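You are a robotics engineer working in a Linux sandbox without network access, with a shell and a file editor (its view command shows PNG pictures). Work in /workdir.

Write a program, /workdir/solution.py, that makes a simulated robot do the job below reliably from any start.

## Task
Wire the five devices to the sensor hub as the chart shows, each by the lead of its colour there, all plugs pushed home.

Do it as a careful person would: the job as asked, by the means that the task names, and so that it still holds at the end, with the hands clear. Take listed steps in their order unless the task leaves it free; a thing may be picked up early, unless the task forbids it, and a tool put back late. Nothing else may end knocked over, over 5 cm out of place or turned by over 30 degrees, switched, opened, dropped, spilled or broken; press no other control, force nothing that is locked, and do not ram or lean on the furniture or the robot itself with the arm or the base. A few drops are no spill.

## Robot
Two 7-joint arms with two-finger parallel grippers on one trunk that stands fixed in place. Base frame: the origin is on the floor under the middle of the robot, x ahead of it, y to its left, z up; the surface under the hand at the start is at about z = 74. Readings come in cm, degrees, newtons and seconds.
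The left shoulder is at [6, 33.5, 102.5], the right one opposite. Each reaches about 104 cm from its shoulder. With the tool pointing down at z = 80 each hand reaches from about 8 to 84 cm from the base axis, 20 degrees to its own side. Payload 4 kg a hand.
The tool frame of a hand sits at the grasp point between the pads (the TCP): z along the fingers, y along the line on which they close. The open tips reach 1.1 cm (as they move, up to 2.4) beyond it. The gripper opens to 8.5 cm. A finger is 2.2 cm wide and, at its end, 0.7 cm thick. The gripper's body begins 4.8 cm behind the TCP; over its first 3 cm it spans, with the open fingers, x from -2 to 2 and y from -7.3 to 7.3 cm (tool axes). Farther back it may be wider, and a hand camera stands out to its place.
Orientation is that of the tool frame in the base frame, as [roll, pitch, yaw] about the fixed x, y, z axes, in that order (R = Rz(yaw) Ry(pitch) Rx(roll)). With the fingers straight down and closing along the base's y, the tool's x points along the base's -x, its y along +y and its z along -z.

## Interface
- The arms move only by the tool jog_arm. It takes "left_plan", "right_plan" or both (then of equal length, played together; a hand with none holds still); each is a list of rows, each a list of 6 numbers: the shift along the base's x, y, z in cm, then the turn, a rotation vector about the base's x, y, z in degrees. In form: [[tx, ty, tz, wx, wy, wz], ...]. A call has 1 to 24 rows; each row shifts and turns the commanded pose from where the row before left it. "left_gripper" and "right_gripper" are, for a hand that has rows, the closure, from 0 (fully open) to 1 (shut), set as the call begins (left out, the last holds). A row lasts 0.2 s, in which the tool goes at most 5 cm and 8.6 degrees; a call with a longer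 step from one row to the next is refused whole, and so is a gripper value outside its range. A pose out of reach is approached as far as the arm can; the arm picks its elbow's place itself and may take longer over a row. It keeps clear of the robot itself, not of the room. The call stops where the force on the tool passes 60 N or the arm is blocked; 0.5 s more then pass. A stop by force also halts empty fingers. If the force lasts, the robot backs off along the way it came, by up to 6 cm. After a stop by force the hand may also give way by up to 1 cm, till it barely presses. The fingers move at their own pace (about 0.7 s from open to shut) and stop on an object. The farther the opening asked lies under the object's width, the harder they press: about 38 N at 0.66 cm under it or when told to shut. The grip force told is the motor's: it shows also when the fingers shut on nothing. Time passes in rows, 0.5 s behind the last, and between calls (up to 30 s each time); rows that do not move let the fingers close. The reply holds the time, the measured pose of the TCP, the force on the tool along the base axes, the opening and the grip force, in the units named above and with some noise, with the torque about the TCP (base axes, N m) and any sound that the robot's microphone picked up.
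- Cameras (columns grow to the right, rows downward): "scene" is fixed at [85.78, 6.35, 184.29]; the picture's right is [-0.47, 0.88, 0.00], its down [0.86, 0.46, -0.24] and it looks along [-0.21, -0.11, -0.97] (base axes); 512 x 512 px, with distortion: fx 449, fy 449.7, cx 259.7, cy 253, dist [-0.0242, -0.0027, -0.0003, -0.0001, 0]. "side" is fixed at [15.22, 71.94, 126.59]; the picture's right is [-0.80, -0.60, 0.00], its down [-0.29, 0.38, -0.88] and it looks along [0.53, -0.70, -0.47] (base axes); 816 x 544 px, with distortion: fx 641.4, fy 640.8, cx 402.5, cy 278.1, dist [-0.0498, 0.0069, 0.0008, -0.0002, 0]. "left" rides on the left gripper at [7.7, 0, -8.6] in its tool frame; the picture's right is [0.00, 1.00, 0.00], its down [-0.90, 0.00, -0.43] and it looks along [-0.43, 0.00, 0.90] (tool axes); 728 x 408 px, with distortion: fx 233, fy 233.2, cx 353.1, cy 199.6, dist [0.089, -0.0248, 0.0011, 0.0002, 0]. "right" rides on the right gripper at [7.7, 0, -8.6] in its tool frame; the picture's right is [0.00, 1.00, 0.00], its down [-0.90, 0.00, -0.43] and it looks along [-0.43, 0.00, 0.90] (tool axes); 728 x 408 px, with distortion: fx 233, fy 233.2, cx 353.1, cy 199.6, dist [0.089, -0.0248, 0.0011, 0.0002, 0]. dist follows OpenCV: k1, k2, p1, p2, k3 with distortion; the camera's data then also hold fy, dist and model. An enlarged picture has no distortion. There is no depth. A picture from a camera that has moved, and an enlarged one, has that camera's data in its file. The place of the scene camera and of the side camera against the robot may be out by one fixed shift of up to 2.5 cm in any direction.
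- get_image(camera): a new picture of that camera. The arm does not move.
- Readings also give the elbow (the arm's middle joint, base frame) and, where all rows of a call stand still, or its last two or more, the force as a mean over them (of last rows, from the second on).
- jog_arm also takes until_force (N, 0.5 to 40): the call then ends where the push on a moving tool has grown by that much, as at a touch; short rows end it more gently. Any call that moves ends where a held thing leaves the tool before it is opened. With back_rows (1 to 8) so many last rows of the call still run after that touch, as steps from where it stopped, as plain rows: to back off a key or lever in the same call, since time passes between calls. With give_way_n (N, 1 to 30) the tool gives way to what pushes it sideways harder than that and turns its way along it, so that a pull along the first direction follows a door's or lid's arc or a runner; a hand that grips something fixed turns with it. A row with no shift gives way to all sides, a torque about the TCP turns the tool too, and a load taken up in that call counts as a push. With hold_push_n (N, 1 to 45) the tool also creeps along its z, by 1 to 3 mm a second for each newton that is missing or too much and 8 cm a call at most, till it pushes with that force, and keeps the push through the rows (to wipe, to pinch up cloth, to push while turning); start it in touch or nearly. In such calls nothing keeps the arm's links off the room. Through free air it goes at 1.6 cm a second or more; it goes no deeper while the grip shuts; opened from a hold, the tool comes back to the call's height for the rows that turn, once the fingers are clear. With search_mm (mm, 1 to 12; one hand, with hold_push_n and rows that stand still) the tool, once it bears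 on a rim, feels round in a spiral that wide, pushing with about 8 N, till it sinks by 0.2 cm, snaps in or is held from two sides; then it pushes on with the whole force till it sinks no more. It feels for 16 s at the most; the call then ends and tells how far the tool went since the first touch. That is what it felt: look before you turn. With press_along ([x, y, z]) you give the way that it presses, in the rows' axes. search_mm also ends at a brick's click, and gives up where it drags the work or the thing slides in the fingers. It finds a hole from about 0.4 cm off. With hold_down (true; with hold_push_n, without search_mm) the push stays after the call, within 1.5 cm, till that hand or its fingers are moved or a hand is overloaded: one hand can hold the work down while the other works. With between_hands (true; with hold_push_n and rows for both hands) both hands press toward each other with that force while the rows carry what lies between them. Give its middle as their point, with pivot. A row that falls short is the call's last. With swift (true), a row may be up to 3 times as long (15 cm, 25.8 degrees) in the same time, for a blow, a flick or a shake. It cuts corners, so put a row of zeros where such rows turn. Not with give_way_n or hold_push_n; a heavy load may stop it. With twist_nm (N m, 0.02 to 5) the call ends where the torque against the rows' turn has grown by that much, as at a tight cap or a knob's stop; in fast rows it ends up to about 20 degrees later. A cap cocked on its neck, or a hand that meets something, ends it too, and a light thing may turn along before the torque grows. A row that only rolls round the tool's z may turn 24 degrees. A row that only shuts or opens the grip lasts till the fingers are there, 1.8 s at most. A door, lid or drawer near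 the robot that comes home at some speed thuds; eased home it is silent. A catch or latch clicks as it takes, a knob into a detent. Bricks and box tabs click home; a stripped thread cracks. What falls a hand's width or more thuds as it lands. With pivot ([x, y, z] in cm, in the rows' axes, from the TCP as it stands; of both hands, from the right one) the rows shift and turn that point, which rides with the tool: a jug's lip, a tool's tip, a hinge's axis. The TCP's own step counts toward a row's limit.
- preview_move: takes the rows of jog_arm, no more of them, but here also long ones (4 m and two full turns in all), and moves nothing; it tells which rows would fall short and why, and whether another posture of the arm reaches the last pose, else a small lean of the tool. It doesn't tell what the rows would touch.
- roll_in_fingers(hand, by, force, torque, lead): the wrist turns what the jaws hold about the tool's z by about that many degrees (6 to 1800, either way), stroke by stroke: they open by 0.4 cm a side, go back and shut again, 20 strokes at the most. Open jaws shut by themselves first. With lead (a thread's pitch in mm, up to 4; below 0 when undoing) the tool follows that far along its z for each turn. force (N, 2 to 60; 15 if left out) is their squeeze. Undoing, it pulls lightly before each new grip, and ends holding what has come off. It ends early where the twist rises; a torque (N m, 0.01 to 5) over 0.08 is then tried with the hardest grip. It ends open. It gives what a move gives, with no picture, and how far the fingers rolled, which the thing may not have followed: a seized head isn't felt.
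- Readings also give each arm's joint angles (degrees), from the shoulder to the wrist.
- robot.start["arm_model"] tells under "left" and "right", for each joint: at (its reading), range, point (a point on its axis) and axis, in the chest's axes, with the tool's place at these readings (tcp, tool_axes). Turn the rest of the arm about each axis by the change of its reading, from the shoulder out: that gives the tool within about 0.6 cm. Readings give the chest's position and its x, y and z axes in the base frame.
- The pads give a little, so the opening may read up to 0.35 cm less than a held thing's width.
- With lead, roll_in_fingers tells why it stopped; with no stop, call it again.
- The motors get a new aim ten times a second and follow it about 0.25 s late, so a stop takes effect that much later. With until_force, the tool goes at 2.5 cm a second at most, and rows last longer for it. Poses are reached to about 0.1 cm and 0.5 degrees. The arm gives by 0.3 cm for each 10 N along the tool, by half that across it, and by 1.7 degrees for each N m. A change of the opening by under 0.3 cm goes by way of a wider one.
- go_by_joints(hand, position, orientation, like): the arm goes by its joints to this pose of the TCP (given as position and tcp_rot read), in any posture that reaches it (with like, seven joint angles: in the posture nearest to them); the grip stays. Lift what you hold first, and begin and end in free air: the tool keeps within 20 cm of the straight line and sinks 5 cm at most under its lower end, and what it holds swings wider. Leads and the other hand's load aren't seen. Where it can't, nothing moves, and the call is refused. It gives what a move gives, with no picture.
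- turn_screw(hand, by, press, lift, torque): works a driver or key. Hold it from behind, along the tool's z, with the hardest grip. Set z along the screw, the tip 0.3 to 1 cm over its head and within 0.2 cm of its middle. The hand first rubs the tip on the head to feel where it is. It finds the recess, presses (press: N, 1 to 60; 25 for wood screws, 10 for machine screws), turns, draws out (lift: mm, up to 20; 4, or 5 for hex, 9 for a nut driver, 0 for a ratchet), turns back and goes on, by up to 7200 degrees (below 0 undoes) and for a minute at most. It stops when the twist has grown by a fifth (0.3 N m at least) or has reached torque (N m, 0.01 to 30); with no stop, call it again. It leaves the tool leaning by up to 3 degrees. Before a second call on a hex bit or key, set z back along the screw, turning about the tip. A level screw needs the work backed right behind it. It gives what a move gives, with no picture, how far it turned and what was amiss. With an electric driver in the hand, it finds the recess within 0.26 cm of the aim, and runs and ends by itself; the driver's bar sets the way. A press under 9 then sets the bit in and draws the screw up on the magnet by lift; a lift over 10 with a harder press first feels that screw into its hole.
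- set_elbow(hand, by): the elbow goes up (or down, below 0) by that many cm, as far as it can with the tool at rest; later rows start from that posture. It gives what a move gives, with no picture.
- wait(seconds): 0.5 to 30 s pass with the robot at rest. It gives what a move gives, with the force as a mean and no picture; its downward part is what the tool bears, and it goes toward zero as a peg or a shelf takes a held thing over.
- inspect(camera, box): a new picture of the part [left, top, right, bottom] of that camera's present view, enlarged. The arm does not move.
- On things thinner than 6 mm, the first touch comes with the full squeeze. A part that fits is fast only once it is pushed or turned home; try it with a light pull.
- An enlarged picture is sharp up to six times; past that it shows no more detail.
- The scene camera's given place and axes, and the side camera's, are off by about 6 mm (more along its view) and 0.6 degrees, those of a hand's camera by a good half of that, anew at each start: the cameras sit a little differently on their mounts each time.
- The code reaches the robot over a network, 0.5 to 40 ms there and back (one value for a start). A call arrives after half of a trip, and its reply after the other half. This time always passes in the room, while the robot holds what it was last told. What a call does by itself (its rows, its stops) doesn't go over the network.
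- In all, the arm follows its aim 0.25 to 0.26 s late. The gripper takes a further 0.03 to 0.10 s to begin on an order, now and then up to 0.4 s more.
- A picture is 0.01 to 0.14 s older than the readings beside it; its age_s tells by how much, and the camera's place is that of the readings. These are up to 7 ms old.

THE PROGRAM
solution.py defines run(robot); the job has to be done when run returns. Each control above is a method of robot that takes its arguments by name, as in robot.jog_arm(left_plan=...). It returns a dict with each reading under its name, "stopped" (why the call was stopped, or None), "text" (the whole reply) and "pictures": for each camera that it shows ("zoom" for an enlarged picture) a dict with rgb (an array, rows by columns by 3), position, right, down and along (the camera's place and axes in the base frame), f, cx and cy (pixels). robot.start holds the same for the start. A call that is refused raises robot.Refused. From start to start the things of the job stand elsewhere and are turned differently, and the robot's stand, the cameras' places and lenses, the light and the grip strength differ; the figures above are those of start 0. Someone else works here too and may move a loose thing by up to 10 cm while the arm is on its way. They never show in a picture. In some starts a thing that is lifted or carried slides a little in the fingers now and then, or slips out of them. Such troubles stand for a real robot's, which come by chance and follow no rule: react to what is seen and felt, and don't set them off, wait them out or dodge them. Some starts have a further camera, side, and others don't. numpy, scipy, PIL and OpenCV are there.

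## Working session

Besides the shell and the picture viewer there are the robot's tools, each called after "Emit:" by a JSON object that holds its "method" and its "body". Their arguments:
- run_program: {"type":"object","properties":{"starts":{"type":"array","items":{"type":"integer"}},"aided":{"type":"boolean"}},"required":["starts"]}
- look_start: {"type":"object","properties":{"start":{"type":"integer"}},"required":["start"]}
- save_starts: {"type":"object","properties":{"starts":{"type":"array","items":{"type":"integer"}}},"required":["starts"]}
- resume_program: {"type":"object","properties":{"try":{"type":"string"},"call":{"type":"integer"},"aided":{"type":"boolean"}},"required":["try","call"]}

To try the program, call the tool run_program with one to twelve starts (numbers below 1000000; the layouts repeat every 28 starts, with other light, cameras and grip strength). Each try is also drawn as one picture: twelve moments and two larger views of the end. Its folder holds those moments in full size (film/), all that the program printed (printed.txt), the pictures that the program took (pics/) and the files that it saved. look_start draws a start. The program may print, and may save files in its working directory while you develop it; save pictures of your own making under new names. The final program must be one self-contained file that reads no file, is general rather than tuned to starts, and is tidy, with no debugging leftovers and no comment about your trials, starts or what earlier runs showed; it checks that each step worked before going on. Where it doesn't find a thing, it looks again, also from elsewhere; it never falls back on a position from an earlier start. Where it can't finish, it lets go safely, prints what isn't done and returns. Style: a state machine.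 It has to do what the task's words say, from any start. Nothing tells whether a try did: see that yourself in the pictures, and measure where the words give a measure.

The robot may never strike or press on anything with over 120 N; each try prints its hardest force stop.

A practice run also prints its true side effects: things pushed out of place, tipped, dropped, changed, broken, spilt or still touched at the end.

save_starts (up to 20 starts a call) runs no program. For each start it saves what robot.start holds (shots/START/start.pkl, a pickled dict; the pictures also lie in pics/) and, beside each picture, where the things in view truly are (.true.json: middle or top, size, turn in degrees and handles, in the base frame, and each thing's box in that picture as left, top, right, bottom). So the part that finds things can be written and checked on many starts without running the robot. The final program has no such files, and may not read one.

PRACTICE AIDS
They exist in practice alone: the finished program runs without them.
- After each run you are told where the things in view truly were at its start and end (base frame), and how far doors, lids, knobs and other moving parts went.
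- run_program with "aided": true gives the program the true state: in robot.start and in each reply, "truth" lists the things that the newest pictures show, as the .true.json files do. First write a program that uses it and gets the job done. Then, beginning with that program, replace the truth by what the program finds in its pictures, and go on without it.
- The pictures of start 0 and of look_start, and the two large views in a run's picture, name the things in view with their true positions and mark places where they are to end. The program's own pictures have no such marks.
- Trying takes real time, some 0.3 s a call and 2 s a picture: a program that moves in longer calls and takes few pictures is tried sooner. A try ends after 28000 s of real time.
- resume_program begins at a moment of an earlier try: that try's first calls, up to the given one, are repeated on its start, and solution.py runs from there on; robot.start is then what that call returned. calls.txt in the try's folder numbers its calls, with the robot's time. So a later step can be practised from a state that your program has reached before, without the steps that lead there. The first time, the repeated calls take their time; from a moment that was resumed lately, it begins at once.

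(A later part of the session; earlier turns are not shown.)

```bash
cd /workdir && ls && wc -l src/*.py
```

```text
all.py
ba0.npy
ba0.py
ba1.npy
ba1.py
base.py
cal012.pkl
col012.pkl
data.py
dev.py
exp1.py
exp2.py
exp3.py
exp4.py
find.npy
hubs.npy
kin.py
m1.txt
m2.txt
m3.txt
mkset.py
mock.py
mock2.py
mock3.py
montage.py
pick.txt
pics
runs
samples.pkl
shots
sol_017.py
solution.py
spy.py
src
srs.py
start0
t.py
t_blob.py
t_blob2.py
t_cal.py
t_cand.py
t_chart.py
t_dim.py
t_find.py
t_hub.py
t_ins.py
t_null.py
t_pick.py
t_plug.py
t_pred.py
t_pres.py
t_rest.py
t_station.py
v
  107 src/a_head.py
  244 src/b_arm.py
   99 src/c_view.py
   87 src/d_board.py
   87 src/e_chart.py
  155 src/f_plug.py
  496 src/g_job.py
 1275 total
```

```bash
cd /workdir && cat src/a_head.py src/b_arm.py
```

```text
"""Wire five devices to a sensor hub as a wiring chart shows.

Both hand cameras are calibrated on the board's sockets and the chart is read. Each lead is then
picked up by one plug, passed to the other hand, caught by its hanging plug, and pushed home at the
device and at the hub. Lengths are in cm, angles in degrees, places in the robot's base frame.
"""
import re
from collections import namedtuple

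import cv2
import numpy as np
from scipy.optimize import least_squares, linear_sum_assignment
from scipy.spatial.transform import Rotation

UP = np.array([0.0, 0.0, 1.0])
SIDE = {"left": 1, "right": -1}
OTHER = {"left": "right", "right": "left"}
SHOULDER = (6.0, 33.5)
TABLE_Z = 74.0

# The board: rings of the hub's ports and of the devices, from the top of the middle port's ring.
HUB_HEIGHT = 4.3
PORT_PITCH = 4.2
HOLE_RADIUS, RING_RADIUS = 0.45, 0.95
RINGS = np.array([[0, PORT_PITCH * (2 - k), 0] for k in range(5)]
                 + [[10, 20 - 10 * k, z] for k, z in enumerate((2.2, 2.2, 0.8, 1.4, 1.2))])
WALL_Y, TABLE_EDGE_X = -61.5, -14.0
# Its blocks as (least x, most x, middle y, half width, top): the plate, the hub and the devices.
PLATE = (-4.3, 13.5, 0, 26, -3.5)
BLOCKS = [(-3.5, 1.5, 0, 10.7, -0.4)] + [(7.3, 11.5, y, half, z - 0.4)
                                         for (_, y, z), half in zip(RINGS[5:], (1.7, 1.7, 3.2, 1.7, 2.4))]

# A plug, measured back from the tip of its pin.
PIN_END, COLLAR_END, BODY_END, PLUG_END = 1.2, 2.42, 4.58, 5.6
PIN_RADIUS, CORNER_RADIUS, REAR_RADIUS = 0.39, 0.855, 0.79
HOME_DEPTH = 1.25

# The grip for plugging in: the plug leans from the fingers towards the hand's camera.
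LEAN = 35.0
NOSE = np.array([np.sin(np.radians(LEAN)), 0.0, np.cos(np.radians(LEAN))])
ACROSS = np.array([NOSE[2], 0.0, -NOSE[0]])
GRIP_BACK, PASS_BACK = 4.9, 5.3

# The grip for picking up, across the collar; and corners of the gripper at its opening, finger tips first.
COLLAR_BACK, COLLAR_DEPTH, PICK_GAP = 1.15, 1.8, 3.2
GRIPPER = np.array([[middle + a * x, b * y, z] for middle, x, y, z in (
    (0, 1.1, 2.3, 2.25), (0, 1.1, 1.6, 2.25), (0, 1.2, 3.0, -1.2), (0, 1.8, 5.5, -4.6), (7.7, 2.0, 2.4, -6.4))
    for a in (-1, 1) for b in (-1, 1)])


class Setback(Exception):
    """A step did not work out as planned."""


# ---------------------------------------------------------------- geometry

def unit(v):
    v = np.asarray(v, float)
    return v / np.linalg.norm(v, axis=-1, keepdims=True)


def turn(rotvec):
    return Rotation.from_rotvec(rotvec, degrees=True).as_matrix()


def rotvec(matrix):
    return Rotation.from_matrix(matrix).as_rotvec(degrees=True)


def heading(azimuth):
    return np.array([np.cos(np.radians(azimuth)), np.sin(np.radians(azimuth)), 0.0])


def square_to(v, axis):
    """The direction of the part of v that is square to the axis."""
    return unit(v - axis * np.sum(v * axis, axis=-1, keepdims=True))


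def tool_axes(z, x):
    x = square_to(x, z)
    return np.column_stack([x, np.cross(z, x), z])


def aim(azimuth, tilt):
    """Fingers tilted from straight down towards the azimuth, with the camera behind them."""
    return turn(azimuth * UP) @ turn([0, -tilt, 0]) @ np.diag([-1.0, 1.0, -1.0])


def leaning_grip(plug, forward, back):
    """The tool's pose on a plug's body, so far behind its tip, with the fingers leaning forward of it."""
    axes = tool_axes(NOSE[2] * plug.nose + NOSE[0] * square_to(forward, plug.nose), plug.nose)
    return plug.at(back) + 0.75 * axes @ ACROSS, axes


def collar_grip(plug, height=0.0):
    """The tool's pose above a lying plug's collar, with the camera over the cable."""
    nose = unit(unit(plug.nose * [1, 1, 0]) + np.clip(plug.nose[2], -0.35, 0.35) * UP)
    axes = tool_axes(square_to(-UP, nose), -nose)
    return plug.at(COLLAR_BACK) - COLLAR_DEPTH * axes[:, 2] + height * UP, axes


def high_above(plug):
    """The pose in free air, well within reach, from which the hand comes down on a lying plug."""
    position, axes = collar_grip(plug, 12)
    return np.clip(position, [45, -np.inf, 101], [62, np.inf, np.inf]), axes


# ---------------------------------------------------------------- arms

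class Arm:
    """The kinematics of one arm, to foresee the postures that a move leads to."""

    def __init__(self, start, hand):
        model, chest = start["arm_model"][hand], np.array(start["chest position"])
        self.side = SIDE[hand]
        self.zero, self.range = np.array(model["at"]), np.array(model["range"])
        self.points, self.axes = np.array(model["point"]) + chest, unit(model["axis"])
        self.tcp, self.tool = np.array(model["tcp"]) + chest, np.array(model["tool_axes"]).T

    def forward(self, joints):
        """The tool's place and axes, and each joint's point and axis."""
        rotation, shift, points, axes = np.eye(3), np.zeros(3), [], []
        for point, own in zip(self.points, turn(self.axes * (joints - self.zero)[:, None])):
            points.append(rotation @ point + shift)
            rotation = rotation @ own
            shift = points[-1] - rotation @ point
            axes.append(rotation @ self.axes[len(axes)])
        return rotation @ self.tcp + shift, rotation @ self.tool, np.array(points), np.array(axes)

    def jacobian(self, joints):
        tcp, tool, points, axes = self.forward(joints)
        return tcp, tool, np.vstack([np.cross(axes, tcp - points).T, 20 * axes.T])

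    def follow(self, joints, poses):
        """The joint angles along a path of the tool, each step taken with the least joint motion."""
        trace = []
        for position, axes in poses:
            for _ in range(2):
                tcp, tool, jacobian = self.jacobian(joints)
                error = np.r_[position - tcp, 20 * np.radians(rotvec(axes @ tool.T))]
                step = jacobian.T @ np.linalg.solve(jacobian @ jacobian.T + 0.5 * np.eye(6), error)
                joints = joints + np.degrees(step)
            trace.append(joints)
        return np.array(trace)

    def elbow(self, joints):
        return self.forward(joints)[2][3]

    def swivel(self, joints):
        """How far the elbow is swung outwards from its highest place, about the line to the wrist."""
        shoulder, elbow, wrist = self.forward(joints)[2][[1, 3, 5]]
        up = square_to(UP, unit(wrist - shoulder))
        out = self.side * np.cross(up, unit(wrist - shoulder))
        return np.degrees(np.arctan2((elbow - shoulder) @ out, (elbow - shoulder) @ up))

    def swung(self, joints, least):
        """Postures with the tool at rest and the elbow swung, down to the least swivel; the nearest first."""
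        tcp, tool, jacobian = self.jacobian(joints)
        now, found = self.swivel(joints), []
        for sign in (1, -1):
            posture, way = joints, sign * np.linalg.svd(jacobian)[2][-1]
            for steps in range(1, 16):
                free = np.linalg.svd(self.jacobian(posture)[2])[2][-1]
                way = free * np.sign(free @ way)
                posture = self.follow(posture + 10 * way, [(tcp, tool)])[-1]
                if not min(least, now) < self.swivel(posture) < max(70, now) or self.margin(posture) < 2:
                    break
                found.append((steps, posture))
        return [posture for _, posture in sorted(found, key=lambda entry: entry[0])]

    def margin(self, joints):
        return min((joints - self.range[:, 0]).min(), (self.range[:, 1] - joints).min())

    def strain(self, trace, wall):
        """How far postures come too near a joint's stop, a straight shoulder or wrist, or the wall."""
        nearest = min(self.elbow(joints)[1] for joints in trace[::2]) if self.side < 0 else np.inf
        lacks = [8 - self.margin(trace), 12 - trace[:, 1].min(), 14 - trace[:, 5].min(), 6 * (wall + 10 - nearest)]
        return np.maximum(lacks, 0).sum()

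    def posture(self, position, axes, out, wall):
        """Joint angles for a pose of the tool with the elbow high and about so far out; None if there are none."""
        def misfit(joints):
            tcp, tool, points, _ = self.forward(joints)
            return np.r_[position - tcp, 0.3 * rotvec(axes @ tool.T), min(points[3, 1] - wall - 11, 0),
                         0.03 * (points[3, 1] - max(self.side * out, wall + 12))]

        low, high = [-100, 12, -150, 5, -165, -112, -165], [100, 90, 60, 140, 165, 112, 165]
        best = min((least_squares(misfit, [-20, 30, -50, 90, 20, 60, roll], bounds=(low, high), max_nfev=25)
                    for roll in (120, 0, -120)), key=lambda fit: fit.cost)
        return best.x if np.linalg.norm(best.fun[:7]) < 0.5 else None


def path(start, goal, extra_roll, shares):
    """Poses between two poses: the fingers swing the short way while the tool rolls evenly."""
    (p0, r0), (p1, r1) = start, goal
    normal = np.cross(r0[:, 2], r1[:, 2])
    sine = np.linalg.norm(normal)
    swing = normal / max(sine, 1e-9) * np.degrees(np.arctan2(sine, r0[:, 2] @ r1[:, 2]))
    roll = rotvec((turn(swing) @ r0).T @ r1)[2]
    roll -= extra_roll * np.sign(roll)
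    poses = [(p0 + t * (p1 - p0), turn(t * swing) @ r0 @ turn(t * roll * UP)) for t in shares]
    return poses, np.hypot(np.linalg.norm(swing), roll)


class Rig:
    """The robot's hands and their cameras."""

    def __init__(self, robot):
        self.robot, self.state = robot, robot.start
        self.arm = {hand: Arm(robot.start, hand) for hand in SIDE}
        self.lens = {hand: View(robot.start["pictures"][hand]) for hand in SIDE}
        self.mount = {}
        for hand, view in self.lens.items():
            position, axes = self.pose(hand)
            self.mount[hand] = axes.T @ (view.position - position), axes.T @ view.axes
        self.correction = {hand: np.zeros(6) for hand in SIDE}
        self.wall = -np.inf
        self.sounds = set()

    def pose(self, hand):
        return (np.array(self.state[hand + "_position"], float),
                Rotation.from_euler("xyz", self.state[hand + "_tcp_rot"], degrees=True).as_matrix())

    def joints(self, hand):
        return np.array(self.state[hand + "_joint angles"], float)

    def opening(self, hand):
        return self.state[hand + "_opening"]

    def call(self, control, **arguments):
        try:
            self.state = {**self.state, **getattr(self.robot, control)(**arguments)}
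        except self.robot.Refused as refusal:
            raise Setback(f"{control} was refused: {refusal}") from None
        for line in self.state["text"].splitlines():
            self.sounds.update(re.findall(r"\w+", line) if line.startswith("heard") else ())
        return self.state

    def heard(self, sound):
        """Whether a sound was heard since this was last asked."""
        found = sound in self.sounds
        self.sounds.discard(sound)
        return found

    def strain(self, hand, posture, goal, extra_roll):
        """How ill the arm would fare on a straight move that begins in this posture."""
        arm, start = self.arm[hand], self.pose(hand)
        steps = 3 + int(path(start, goal, extra_roll, [])[1] / 8 + np.linalg.norm(goal[0] - start[0]) / 4)
        return arm.strain(arm.follow(posture, path(start, goal, extra_roll, np.linspace(0, 1, steps))[0]), self.wall)

    def prepare(self, hand, goal):
        """Set the elbow so that the arm can follow a move; gives the extra roll that the move needs."""
        arm, start, joints = self.arm[hand], self.pose(hand), self.joints(hand)
        angle = path(start, goal, 0, [])[1]
        if angle < 10 and np.linalg.norm(goal[0] - start[0]) < 4:
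            return 0
        extra = min((0, 360) if angle > 60 else (0,), key=lambda roll: self.strain(hand, joints, goal, roll) + roll / 36)
        least, best, free = self.strain(hand, joints, goal, extra), joints, start[0][2] > 97
        for posture in arm.swung(joints, -12 if free else 15) if least > 0.5 else ():
            strain = self.strain(hand, posture, goal, extra)
            if strain < least - 0.5:
                least, best = strain, posture
            if least <= 0.5:
                break
        rise = arm.elbow(best)[2] - arm.elbow(joints)[2]
        if best is not joints and free and min(arm.swivel(best), arm.swivel(joints)) < 30:
            self.go(hand, *start, best)     # near its top, the elbow's height says little about its place
        elif abs(rise) > 0.2:
            self.call("set_elbow", hand=hand, by=float(rise))
        return extra

    def move(self, goals, speed=4.5, gap=None, ease=0, touch=None):
        """Move hands in straight lines to their (position, axes); ease spreads start and stop over rows.

        With touch, the move ends where it meets that force. Tells whether it got all the way.
        """
        extra, count = {}, 1
        for hand, goal in goals.items():
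            extra[hand] = self.prepare(hand, goal)
            angle = path(self.pose(hand), goal, extra[hand], [])[1]
            length = np.linalg.norm(goal[0] - self.pose(hand)[0])
            count = max(count, int(np.ceil(max(length / speed, angle / 8.4))))
        weights = np.convolve(np.ones(count), np.ones(ease + 1))
        shares = np.r_[0, np.cumsum(weights) / weights.sum(), 1]
        rows, options = {}, {"until_force": touch} if touch else {}
        for hand, goal in goals.items():
            poses = path(self.pose(hand), goal, extra[hand], shares)[0]
            rows[hand] = np.array([[*(b[0] - a[0]), *rotvec(b[1] @ a[1].T)] for a, b in zip(poses, poses[1:])])
            options.update({hand + "_gripper": 1 - gap / 8.5} if gap else {})
        for first in range(0, len(shares) - 1, 24):
            plans = {hand + "_plan": plan[first:first + 24].round(4).tolist() for hand, plan in rows.items()}
            if self.call("jog_arm", **plans, **options)["stopped"]:
                if touch:
                    return False
                raise Setback("a move was stopped: " + self.state["stopped"])
        for hand, (position, axes) in goals.items():
            reached, reached_axes = self.pose(hand)
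            if np.linalg.norm(reached - position) > 2 or np.linalg.norm(rotvec(axes @ reached_axes.T)) > 8:
                raise Setback(f"the {hand} hand fell short of its goal")
        return True

    def shift(self, hand, by, **options):
        position, axes = self.pose(hand)
        return self.move({hand: (position + by, axes)}, **options)

    def travel(self, hand, position, axes, out=45):
        """Take a hand through free air to a pose, in a fresh posture with the elbow about so far out."""
        posture = self.arm[hand].posture(position, axes, out, self.wall)
        if posture is None:
            raise Setback(f"a place is out of the {hand} hand's reach")
        self.go(hand, position, axes, posture)

    def go(self, hand, position, axes, posture):
        self.call("go_by_joints", hand=hand, position=position.tolist(), like=posture.tolist(),
                  orientation=Rotation.from_matrix(axes).as_euler("xyz", degrees=True).tolist())
        if self.state["stopped"]:
            raise Setback("a move was stopped: " + self.state["stopped"])

    def reach(self, goals, **options):
        """Take hands to poses in free air: straight where the arm can follow, else by the joints."""
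        for hand, goal in goals.items():
            if self.strain(hand, self.joints(hand), goal, 0) > 10:
                self.travel(hand, *goal)
        self.move(goals, **options)

    def grip(self, hand, gap):
        self.call("jog_arm", **{hand + "_plan": [[0] * 6], hand + "_gripper": 1 - gap / 8.5})

    def camera(self, hand):
        """The hand's camera where it stands now, without a picture."""
        (position, axes), (offset, facing) = self.pose(hand), self.mount[hand]
        return self.lens[hand].placed(position + axes @ offset, axes @ facing).corrected(self.correction[hand])

    def look(self, hand):
        return View(self.call("get_image", camera=hand)["pictures"][hand]).corrected(self.correction[hand])

    def zoom(self, hand, points, margin):
        """An enlarged picture that holds the points with a margin in cm; None if they are out of view."""
        camera, points = self.camera(hand), np.atleast_2d(points)
        depth = camera.depth(points).min()
        if depth < 3:
            return None
        pixels, pad = camera.project(points), margin * camera.fx / depth
        size = np.array(camera.rgb.shape[1::-1])
        low, high = np.clip(pixels.min(0) - pad, 0, size), np.clip(pixels.max(0) + pad, 0, size)
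        if (high - low).min() < 16:
            return None
        reply = self.call("inspect", camera=hand, box=[int(v) for v in (*low, *high)])
        return View(reply["pictures"]["zoom"]).corrected(self.correction[hand])
```

```bash
cd /workdir && cat src/g_job.py
```

```text
# ---------------------------------------------------------------- the job

# One end of a lead: its socket's ring, and the hand that plugs it in from the azimuth given.
End = namedtuple("End", "ring hand azimuth")


class Lead:
    """One row of the chart: the lead of its colour, from a device to a port."""

    def __init__(self, row, device, port, board):
        self.row, self.port, self.setbacks, self.tried = row, port, 0, []
        self.y = RINGS[5 + device, 1]
        hand = "left" if self.y > RINGS[port, 1] else "right"
        side = SIDE[hand]
        shoulder = [SHOULDER[0], -side * SHOULDER[1]]
        azimuths = board.yaw + side * np.arange(10, -21, -5)
        roomy = [a for a in azimuths if np.linalg.norm((board.rings[port] - 18.5 * heading(a))[:2] - shoulder) > 31]
        self.ends = (End(5 + device, hand, board.yaw - side * (20 if abs(self.y) > 15 else 35)),
                     End(port, OTHER[hand], (roomy or azimuths[-1:])[0]))


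class Job:
    """The state machine: each state is a method that does one step and gives the next state."""

    SETBACKS_PER_LEAD, SETBACKS_IN_ALL = 8, 25

    def __init__(self, robot):
        self.rig = Rig(robot)
        self.board = self.chart = self.lead = self.target = None
        self.leads, self.colours = [], {}
        self.grips = {}          # for each hand that holds a plug, that plug in the tool's frame
        self.picker = None       # the hand that holds its plug by the collar
        self.filled = set()      # the rings whose plugs are home
        self.setbacks = self.checks = 0

    def run(self):
        state = self.survey
        while state:
            try:
                state = state()
            except Setback as setback:
                print(f"{state.__name__}: {setback}")
                self.setbacks += 1
                if self.lead:
                    self.lead.setbacks += 1
                state = self.recover if self.setbacks < self.SETBACKS_IN_ALL + 3 else None
        self.report()

    def report(self):
        for hand in list(self.grips):
            self.release(hand)
        if not self.leads:
            print("Not done: the board and the chart could not be made out, so nothing is wired.")
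        for lead in self.leads:
            if self.open_ends(lead):
                print(f"Not done: the lead of the chart's row {lead.row + 1}, to port {lead.port + 1}, is not home.")

    # ------------------------------------------------------------ states

    def survey(self):
        """Find the board, calibrate both hand cameras on its sockets and read the chart."""
        rig, stray = self.rig, 3 * heading(120 * self.setbacks) * (self.setbacks > 0)
        board = next(filter(None, (find_hub(rig.look(hand)) for hand in SIDE)), None)
        if not board:
            rig.reach({hand: (np.array([50, 16 * side, 108]) + 2 * stray, aim(0, 5)) for hand, side in SIDE.items()})
            raise Setback("the hub was not found")
        rig.wall = board.at(0, WALL_Y, 0)[1]
        middle, views = board.origin * [1, 0.5, 1] + [3, 1, 0] + stray, []
        for hand, side in SIDE.items():
            joints = rig.joints(hand)
            if joints[2] > 0 or joints[6] < 0 or rig.arm[hand].strain(joints[None], rig.wall) > 0:
                rig.travel(hand, np.array([52, board.origin[1] + 22 * side, 106]), aim(10 * side, 0))
        for out, height, azimuth, tilt, roll in ((12, 22, 5, 0, 0), (13, 14, 15, 0, 30), (14, 14, 25, 15, 0)):
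            rig.move({hand: (middle + [0, side * out, height], turn([-side * roll, 0, 0]) @ aim(side * azimuth, tilt))
                      for hand, side in SIDE.items()}, gap=8.5)
            views += [(hand, view) for hand in SIDE for view in (rig.look(hand), rig.zoom(hand, board.rings[:5], 2)) if view]
        board, rig.correction = calibrate(board, views)
        rig.move({hand: (np.array([max(middle[0] + 5, 57), middle[1] + 12 * side, 106]), aim(0, 44))
                  for hand, side in SIDE.items()})
        mismatch = 0
        for hand in SIDE:
            corners = [board.at(x, y, z) for x, z in ((18, -4), (33, 21)) for y in (-22, 22)]
            self.chart = Chart(rig.zoom(hand, corners, 3) or rig.look(hand))
            self.colours[hand] = self.chart.lead_colours()
            wide, close = [view.corrected(rig.correction[hand]) for seen_by, view in views if seen_by == hand][:2]
            mismatch = mismatch + self.chart.mismatch(board, wide, close) / 2
        devices, ports = assign(mismatch[0], 0.45), assign(mismatch[1], 0.35)
        self.board = board
        self.leads = sorted((Lead(row, devices[row], ports[row], board) for row in range(5)),
                            key=lambda lead: (abs(lead.y), lead.y if abs(lead.y) < 15 else -lead.y))
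        return self.choose

    def choose(self):
        """Decide what comes next, from what is plugged in and what the hands hold."""
        if self.grips:
            if self.worn_out(self.lead):
                return self.lay_down
            if self.picker:
                return self.hand_over
            return self.plug_in if len(self.grips) == len(self.open_ends(self.lead)) else self.catch
        self.lead = next((lead for lead in self.leads if self.open_ends(lead) and not self.worn_out(lead)), None)
        if not self.lead or self.rig.heard("pop"):
            return self.check
        return self.seek if len(self.open_ends(self.lead)) == 2 else self.unplug

    def seek(self):
        """Look for a plug of the lead that can be picked up, from one place after another."""
        for x, y, z, tilt in ((2, 30, 24, 0), (0, 12, 24, 0), (6, 30, 26, 20), (-3, 22, 20, 0)):
            self.rig.reach({hand: (self.board.at(x, side * y, z), aim(25 * side, tilt)) for hand, side in SIDE.items()}, gap=8.5)
            for hand, guess in self.candidates()[:5]:
                self.lead.tried.append(guess.middle)
                plug = self.sight(hand, guess, [1.2, 1.2, 1.5, 180, 20], np.cross(UP, guess.nose), least=0.55, sure=True)
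                plug = plug and self.settled(plug, hand)
                for picker in (hand, OTHER[hand]) if plug and self.room(plug) is not None else ():
                    if all(self.rig.arm[picker].posture(*pose, 42, self.rig.wall) is not None
                           for pose in (collar_grip(plug), high_above(plug))):
                        self.target = picker, plug
                        return self.pick
        raise Setback("no plug of the lead was found within reach")

    def pick(self):
        """Grip the plug across its collar and lift the lead off the bench."""
        rig, (hand, plug) = self.rig, self.target
        self.rest(OTHER[hand])
        rig.grip(hand, PICK_GAP)
        rig.travel(hand, *high_above(plug), 42)
        rig.move({hand: collar_grip(plug, 9)})
        plug = self.lying(hand, plug, 2.5)
        for _ in range(3):
            rig.move({hand: collar_grip(plug, 3)})
            plug = self.lying(hand, plug, 1.2)
            aside = self.room(plug)
            if not aside:
                break
            plug = self.nudge(hand, plug, aside)
        if aside != 0:
            raise Setback("the fingers have no room round the plug")
        rig.move({hand: collar_grip(plug, 1.6)}, speed=1.5)
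        if not rig.move({hand: collar_grip(plug)}, speed=0.4, touch=8):
            rig.shift(hand, 0.15 * UP)
        self.close(hand, plug)
        self.picker = hand
        rig.shift(hand, 22 * UP - 5 * plug.nose * [1, 1, 0], ease=1)
        return self.choose

    def hand_over(self):
        """Offer the plug nose down to the other hand, which takes it by the body."""
        rig, giver = self.rig, self.picker
        taker, side = OTHER[giver], SIDE[giver]
        offered, forward, fingers = self.station(giver)
        rig.move({giver: (np.array([50, self.board.origin[1] + 30 * side, 119]), turn([-20 * side, 0, 0]) @ aim(180, 0))},
                 speed=3, ease=4)
        if self.pass_back(self.measure(giver)) is None:
            return self.lay_down
        position, axes = leaning_grip(offered, forward, PASS_BACK)
        rig.grip(taker, 4)
        rig.travel(taker, position - 5 * axes[:, 2] - [0, 12 * side, 0], axes, 42)
        rig.move({giver: self.holding(giver, offered, np.cross(offered.nose, fingers))}, speed=3, ease=4)
        back = self.pass_back(self.measure(giver))
        if back is None:
            return self.lay_down
        plug = self.grips[giver].carried(*rig.pose(giver))
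        self.approach(taker, plug, forward, back, 5, gap=4)
        seen = self.sight(taker, plug, [0.6, 0.6, 0.6, 3, 3], least=0.4)
        plug = Plug((plug.middle + seen.middle) / 2, plug.nose) if seen else plug
        self.approach(taker, plug, forward, back, 1.7, gap=3, speed=2)
        self.approach(taker, plug, forward, back, 0, speed=1)
        self.close(taker, plug)
        self.release(giver)
        rig.shift(giver, -6 * rig.pose(giver)[1][:, 2])
        return self.choose

    def catch(self):
        """Hold the lead up by one plug and take the hanging one with the free hand."""
        rig, (holder,) = self.rig, self.grips
        hand, side = OTHER[holder], -SIDE[holder]
        top, forward, _ = self.station(hand)
        goal = self.holding(holder, top, np.cross(top.nose, forward))
        if np.linalg.norm(goal[0] - rig.pose(holder)[0]) > 3:
            self.rest(hand)
            rig.shift(holder, max(112 - rig.pose(holder)[0][2], 0) * UP, speed=2, ease=2)
            rig.reach({holder: goal}, speed=2, ease=4)
        rig.grip(hand, 6)
        rig.travel(hand, np.array([51, top.at(0)[1] + 10 * side, 103]), aim(-15 * side, LEAN - 5), 47)
        guess, forward = Plug(top.at(0) + [5.6, -5.6 * side, -22.8], -UP), heading(-25 * side)
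        plug = self.sight(hand, guess, [1.5, 3, 3, 12, 12])
        for shift in ([0, 0, 0], [-4, 4 * side, -3], [6, 4 * side, 0]):
            if not plug:
                rig.shift(hand, np.array(shift))
                plug = self.sight(hand, Plug(top.at(0) + [2, -2 * side, -24], -UP), [6, 10, 9, 25, 25], sure=True)
        if not plug:
            self.measure(holder)
            raise Setback("the hanging plug was not seen")
        self.approach(hand, plug, forward, GRIP_BACK, 7, level=True, speed=3.5)
        plug = self.calm(hand, plug)
        self.approach(hand, plug, forward, GRIP_BACK, 0, gap=5, speed=1.5)
        plug = self.sight(hand, plug, [1, 1.5, 1.5, 10, 10]) or plug
        self.approach(hand, plug, forward, GRIP_BACK, 0, speed=1)
        self.close(hand, plug)
        rig.move({h: (np.array([53, top.at(0)[1] + 10 * SIDE[h], z]), aim(-15 * SIDE[h], LEAN))
                  for h, z in ((hand, 101), (holder, 105))})
        return self.choose

    def plug_in(self):
        """Push the next end home: first the device's, then the hub's."""
        rig, board, (device, port) = self.rig, self.board, self.lead.ends
        end, side = self.open_ends(self.lead)[0], SIDE[device.hand]
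        if end is device:
            rig.move({device.hand: (board.at(8, self.lead.y + side, 20), aim(device.azimuth, LEAN)),
                      port.hand: (board.at(0, self.lead.y - 16 * side, 20), aim(port.azimuth + 10 * side, LEAN))})
        else:
            self.hover(end, 13, -1.5)
        if not self.insert(end):
            self.release(end.hand)
            raise Setback("the plug would not go home in this grip")
        self.filled.add(end.ring)
        self.release(end.hand, 2.6)
        fingers = rig.pose(end.hand)[1][:, 2]
        rig.shift(end.hand, -6 * fingers, speed=2.5)
        rig.shift(end.hand, 7 * UP - (5 if end is device else 2) * fingers)
        if end is device:
            rig.move({end.hand: (board.at(4, side * 30, 24), aim(10 * side, 10))})
        return self.choose

    def unplug(self):
        """Take the plugged end of a lead whose other end has got away, to begin it anew."""
        rig, (end,) = self.rig, [end for end in self.lead.ends if end.ring in self.filled]
        plug, forward = self.seated(end), heading(end.azimuth)
        self.rest(OTHER[end.hand])
        position, axes = leaning_grip(plug, forward, GRIP_BACK)
        rig.reach({end.hand: (position - 8 * axes[:, 2] + 9 * UP, axes)}, gap=3)
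        self.approach(end.hand, plug, forward, GRIP_BACK, 6)
        if not self.sight(end.hand, plug, [1, 0.5, 0.5, 5, 5], least=0.4) and self.is_empty(end.hand, end):
            self.filled.discard(end.ring)
            raise Setback("the plugged end has come out too")
        self.approach(end.hand, plug, forward, GRIP_BACK, 0, speed=1.5)
        self.close(end.hand, plug)
        self.filled.discard(end.ring)
        rig.shift(end.hand, 4 * UP, speed=0.7)
        rig.heard("pop")
        return self.choose

    def lay_down(self):
        """Put the lead back on the bench beside the board."""
        rig, board = self.rig, self.board
        hand, *others = sorted(self.grips, key=lambda hand: -rig.pose(hand)[0][2])
        for other in others:
            self.release(other)
        if len(self.open_ends(self.lead)) == 2:
            y, axes = 36 * SIDE[hand], aim(180, 0) if self.picker else aim(-20 * SIDE[hand], 10)
            rig.shift(hand, max(116 - rig.pose(hand)[0][2], 0) * UP, speed=3)
            rig.move({hand: (board.at(12, y, 38), axes)}, speed=3, ease=3)
            rig.move({hand: (board.at(12, y, 20), axes)}, speed=3, ease=2)
            rig.move({hand: (board.at(0, y, 4), axes)}, speed=3)
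            rig.move({hand: (board.at(0, y, -1), axes)}, speed=0.5, touch=4)
        self.release(hand)
        raise Setback("the lead was put down")

    def check(self):
        """Look at every plug that should be home, and note the ones that have come out."""
        unseen = [(lead, end) for lead in self.leads for end in lead.ends if end.ring in self.filled]
        empty, self.checks = set(), self.checks + 1
        for x, y, z, azimuth, tilt in ((-1, 20, 21, 15, 20), (6, 13, 21, 0, 35), (12, 25, 21, 0, 0)):
            if unseen:
                self.rig.reach({hand: (self.board.at(x, side * y, z), aim(-side * azimuth, tilt))
                                for hand, side in SIDE.items()}, gap=8.5)
            for lead, end in list(unseen):
                home = self.seated(end)
                for hand in sorted(SIDE, key=lambda hand: -SIDE[hand] * RINGS[end.ring, 1]):
                    plug = self.sight(hand, home, [1.5, 0.3, 0.3, 5, 5], least=0.42, lead=lead)
                    if plug and abs(plug.middle[2] - home.middle[2]) < 0.65:
                        unseen.remove((lead, end))
                        break
                    if plug and plug.score > 0.55 or self.is_empty(hand, end):
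                        empty.add(end)
        lost = {end.ring for _, end in unseen if end in empty}
        self.filled -= lost
        self.rig.heard("pop")
        for lead, end in unseen:
            print(f"check: a plug of row {lead.row + 1} " + ("has come out" if end in empty else "snapped in but is hidden"))
        return self.choose if (lost or self.lead) and self.checks < 8 else None

    def recover(self):
        """Find out what the hands still hold and draw them clear of the board."""
        rig = self.rig
        rig.call("wait", seconds=0.5)
        for hand in SIDE:
            if not self.holds(hand) and rig.opening(hand) < 2.4:
                self.release(hand, 2.8)
        for hand in SIDE:
            position, axes = rig.pose(hand)
            if hand not in self.grips and not 98 < position[2] < 108:
                rig.shift(hand, -5 * axes[:, 2], speed=2.5)
                rig.shift(hand, max(99 - rig.pose(hand)[0][2], 0) * UP)
            elif hand in self.grips and position[2] < 94:
                rig.shift(hand, (20 if self.picker else 5) * UP, speed=2.5)
        if self.leads:
            return self.choose
        return self.survey if self.setbacks < 5 else None

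    # ------------------------------------------------------------ seeing

    def sight(self, hand, guess, reach, side=None, least=0.45, sure=False, lead=None):
        """The lead's plug near a guess, or None; sure also rules out the other leads' colours."""
        row, (colours, paper) = (lead or self.lead).row, self.colours[hand]
        view = self.rig.zoom(hand, [guess.at(0), guess.at(PLUG_END)], 1.2 + max(reach[:2]) + reach[3] / 70)
        if not view:
            return None
        side = np.cross(guess.nose, guess.middle - view.position) if side is None else side
        plug = fit_plug(view, colours[row], paper, guess, reach, side)
        return plug if plug.score >= least and (not sure or likeliest_colour(view, plug, colours, paper) == row) else None

    def candidates(self):
        """Where each hand's camera shows something like the lead's plug, the most promising first."""
        board, found = self.board, []
        for hand, side in SIDE.items():
            view, (colours, paper) = self.rig.look(hand), self.colours[hand]
            points = grid(board.at(TABLE_EDGE_X + 25, 28 * side, 0.75 - HUB_HEIGHT), *board.axes.T[:2], 50, 64, 0.2)
            for plug in glimpses(view, colours[self.lead.row], paper, points):
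                back = view.position - plug.middle
                ray = plug.middle + np.arange(8, -0.1, -0.25)[:, None] * back / back[2]
                plug.middle = ray[np.argmax(ray[:, 2] < board.top(ray, [PLATE, *BLOCKS], 0) + 0.8)]
                distance = np.linalg.norm(plug.middle[:2] - [SHOULDER[0], side * SHOULDER[1]])
                doubts = [(ray[:, 2] < np.maximum(board.top(ray, BLOCKS, 0.5), self.chart.top(ray))).any(),
                          0.6 * (view.project(plug.middle)[1] > view.centre[1] + 0.1 * view.fy),
                          0.5 * sum(np.linalg.norm(plug.middle - place) < 3 for place in self.lead.tried),
                          max(distance - 58, 0) / 15]
                found += [(sum(doubts) - np.log(plug.score), hand, plug)] if distance < 74 else []
        return [entry[1:] for entry in sorted(found, key=lambda entry: entry[0])]

    def settled(self, plug, hand):
        """The plug moved along the line of sight on to what it lies on, unless it is clearly above that."""
        ray = plug.middle - self.rig.camera(hand).position
        above = plug.middle[2] - self.board.top(plug.middle, [PLATE, *BLOCKS], -0.3) - 0.75
        if above > 0.025 * np.linalg.norm(ray):
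            return plug
        nose = plug.nose * [1, 1, 0] if abs(plug.nose[2]) < 0.12 else plug.nose
        return Plug(plug.middle - above * ray / ray[2], nose, plug.score)

    def lying(self, hand, guess, reach):
        plug = self.sight(hand, guess, [reach, reach, reach, 35, 20], least=0.5, sure=True)
        if not plug:
            raise Setback("the plug is not where it was seen")
        return self.settled(plug, hand)

    def calm(self, hand, plug):
        """The hanging plug, once it has stopped swinging."""
        last = None
        for _ in range(8):
            seen = self.sight(hand, plug, [1.5, 2.5, 3, 15, 15])
            if seen and last and np.linalg.norm(seen.middle - last.middle) < 0.4:
                return Plug((seen.middle + last.middle) / 2, seen.nose + last.nose)
            if last or not seen:
                self.rig.call("wait", seconds=2.4)
            last, plug = seen, Plug(((seen or plug).middle + plug.middle) / 2, -UP)
        raise Setback("the hanging plug did not come to rest")

    def measure(self, hand):
        """How the plug sits in the fingers now."""
        for reach in ([0.8, 0.3, 1, 3, 10], [2.5, 0.3, 3, 3, 40]):
            if not self.holds(hand):
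                raise Setback(f"the plug has left the {hand} hand")
            guess = self.grips[hand].carried(*self.rig.pose(hand))
            plug = self.sight(hand, guess, reach, self.rig.pose(hand)[1][:, 1], least=0.55 if reach[0] < 1 else 0.42)
            if plug:
                plug = plug.relative(*self.rig.pose(hand))
                self.grips[hand] = Plug(plug.middle * [1, 0, 1], plug.nose * [1, 0, 1])
                return self.grips[hand]
        raise Setback(f"the plug in the {hand} hand was not seen")

    def seated(self, end):
        return Plug(self.board.rings[end.ring] + (PLUG_END / 2 - HOME_DEPTH) * UP, -UP)

    def is_empty(self, hand, end):
        ring = self.board.rings[end.ring]
        view = self.rig.zoom(hand, ring, 2.5)
        return bool(view) and spot_hole(view, ring, 0.3) is not None

    # ------------------------------------------------------------ handling

    def open_ends(self, lead):
        return [end for end in lead.ends if end.ring not in self.filled]

    def worn_out(self, lead):
        return lead.setbacks >= self.SETBACKS_PER_LEAD or self.setbacks >= self.SETBACKS_IN_ALL

    def holds(self, hand):
        return hand in self.grips and 1.25 < self.rig.opening(hand) < 1.9

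    def close(self, hand, plug):
        self.rig.grip(hand, 0)
        self.grips[hand] = plug.relative(*self.rig.pose(hand))
        if not self.holds(hand):
            raise Setback(f"the {hand} hand missed the plug")

    def release(self, hand, gap=PICK_GAP):
        self.grips.pop(hand, None)
        self.picker = None if self.picker == hand else self.picker
        self.rig.grip(hand, gap)

    def rest(self, hand):
        self.rig.reach({hand: (self.board.at(2, 30 * SIDE[hand], 24), aim(25 * SIDE[hand], 0))})

    def room(self, plug):
        """How far a lying plug has to be pushed aside for the fingers to get round it; None if that is no help."""
        position, axes = collar_grip(plug)
        standing = [(x - 1, x + 1, y, 1, z + 6) for x, y, z in RINGS[sorted(self.filled)]]

        def clear(shift):
            corners = position + shift + GRIPPER @ axes.T
            below = np.maximum(self.board.top(corners, [PLATE, *BLOCKS, *standing], 0.3), self.chart.top(corners))
            return (corners[:, 2] > below - 0.15).all() and corners[:, 1].min() > self.rig.wall + 0.5

        shifts = (0, 0.6, -0.6, 1.2, -1.2, 1.8, -1.8, 2.4, -2.4) if clear(0.7 * UP) else ()
        return next((aside for aside in shifts if clear(aside * axes[:, 1])), None)

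    def nudge(self, hand, plug, aside):
        """Push a plug away from the plate's edge with one finger, which stays just above the plate."""
        position, axes = collar_grip(plug, 0.7)
        self.rig.move({hand: (position - 1.4 * plug.nose, axes)}, speed=0.5, touch=8)
        self.rig.shift(hand, (aside + 1.4 * np.sign(aside)) * axes[:, 1], speed=0.5, touch=10)
        self.rig.shift(hand, 2 * UP)
        return Plug(plug.middle + (aside + 0.5 * np.sign(aside)) * axes[:, 1], plug.nose)

    def station(self, giver):
        """Where the plug is handed over, the way that the taker faces, and that of the giver's fingers."""
        level = aim(-85 * SIDE[giver], 70)
        forward = SIDE[giver] * level[:, 1]
        nose = np.cos(np.radians(20)) * level[:, 0] - np.sin(np.radians(20)) * forward
        tip = np.array([47, 0.7 * self.board.origin[1] + 0.75, 118])
        return Plug(tip - PLUG_END / 2 * nose, nose), forward, level[:, 2]

    def holding(self, hand, plug, closing):
        """The tool's pose that brings the held plug to a place, with the fingers closing along a direction."""
        held = self.grips[hand]
        axes = tool_axes(plug.nose, closing) @ tool_axes(held.nose, np.array([0, 1, 0])).T
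        return plug.middle - axes @ held.middle, axes

    @staticmethod
    def pass_back(held):
        """How far behind its tip the taker can grip a plug that is held by the collar; None if nowhere."""
        back = max((1.1 - held.at(0)[0]) / abs(held.nose[0]) + 3.05, PASS_BACK)
        return back if back < 6.1 and abs(held.nose[2]) < 0.45 else None

    def approach(self, hand, plug, forward, back, distance, level=False, **options):
        """Bring the open fingers within a distance of their place on a plug, along themselves or square to it."""
        position, axes = leaning_grip(plug, forward, back)
        way = square_to(forward, plug.nose) if level else axes[:, 2]
        self.rig.move({hand: (position - distance * way, axes)}, **options)

    def hover(self, end, height, ahead=0.0, **options):
        """Bring the held plug's tip over its socket."""
        middle = self.board.rings[end.ring] + (height + PLUG_END / 2) * UP + ahead * self.board.axes[:, 0]
        return self.rig.move({end.hand: self.holding(end.hand, Plug(middle, -UP), heading(end.azimuth + 90))}, **options)

    def depth(self, end):
        return self.board.rings[end.ring, 2] - self.grips[end.hand].carried(*self.rig.pose(end.hand)).at(0)[2]

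    def insert(self, end):
        """Feel the plug into its socket and push it until it snaps."""
        rig, still = self.rig, {end.hand + "_plan": [[0] * 6] * 6, "press_along": [0, 0, -1]}
        for attempt in range(3):
            for height in (2.5, 0.8):
                self.hover(end, height, speed=3 if height > 1 else 1)
                held = self.measure(end.hand)
                if not 0.3 < held.nose[0] < 0.82 or held.at(0) @ held.nose < 4:
                    return False
            if attempt:
                self.sweep(end)
            self.hover(end, 0.3, speed=1)
            rig.heard("snap")
            rig.call("jog_arm", **still, hold_push_n=12, search_mm=5 + 2 * attempt)
            if self.holds(end.hand) and self.depth(end) > 0.3:
                rig.call("jog_arm", **still, hold_push_n=20)
            if rig.heard("snap") and self.depth(end) > 0.9:
                return True
            if not self.holds(end.hand):
                raise Setback("the plug has left the fingers")
            rig.shift(end.hand, 2 * UP, speed=0.7)
        return False

    def sweep(self, end):
        """Circle the tip just over the ring, to push aside a cable that lies across it."""
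        self.hover(end, 0.2, speed=1)
        angles = np.linspace(0, 3 * np.pi, 25)
        radius = np.minimum(np.minimum(angles, angles[::-1]) / 1.5, 1)
        across = 2 if end.ring >= 5 else 1
        circle = np.column_stack([2 * radius * np.cos(angles), across * radius * np.sin(angles), 0 * angles])
        rows = np.hstack([np.diff(circle @ self.board.axes.T, axis=0), np.zeros((24, 3))])
        self.rig.call("jog_arm", **{end.hand + "_plan": rows.tolist()})


def run(robot):
    Job(robot).run()
```

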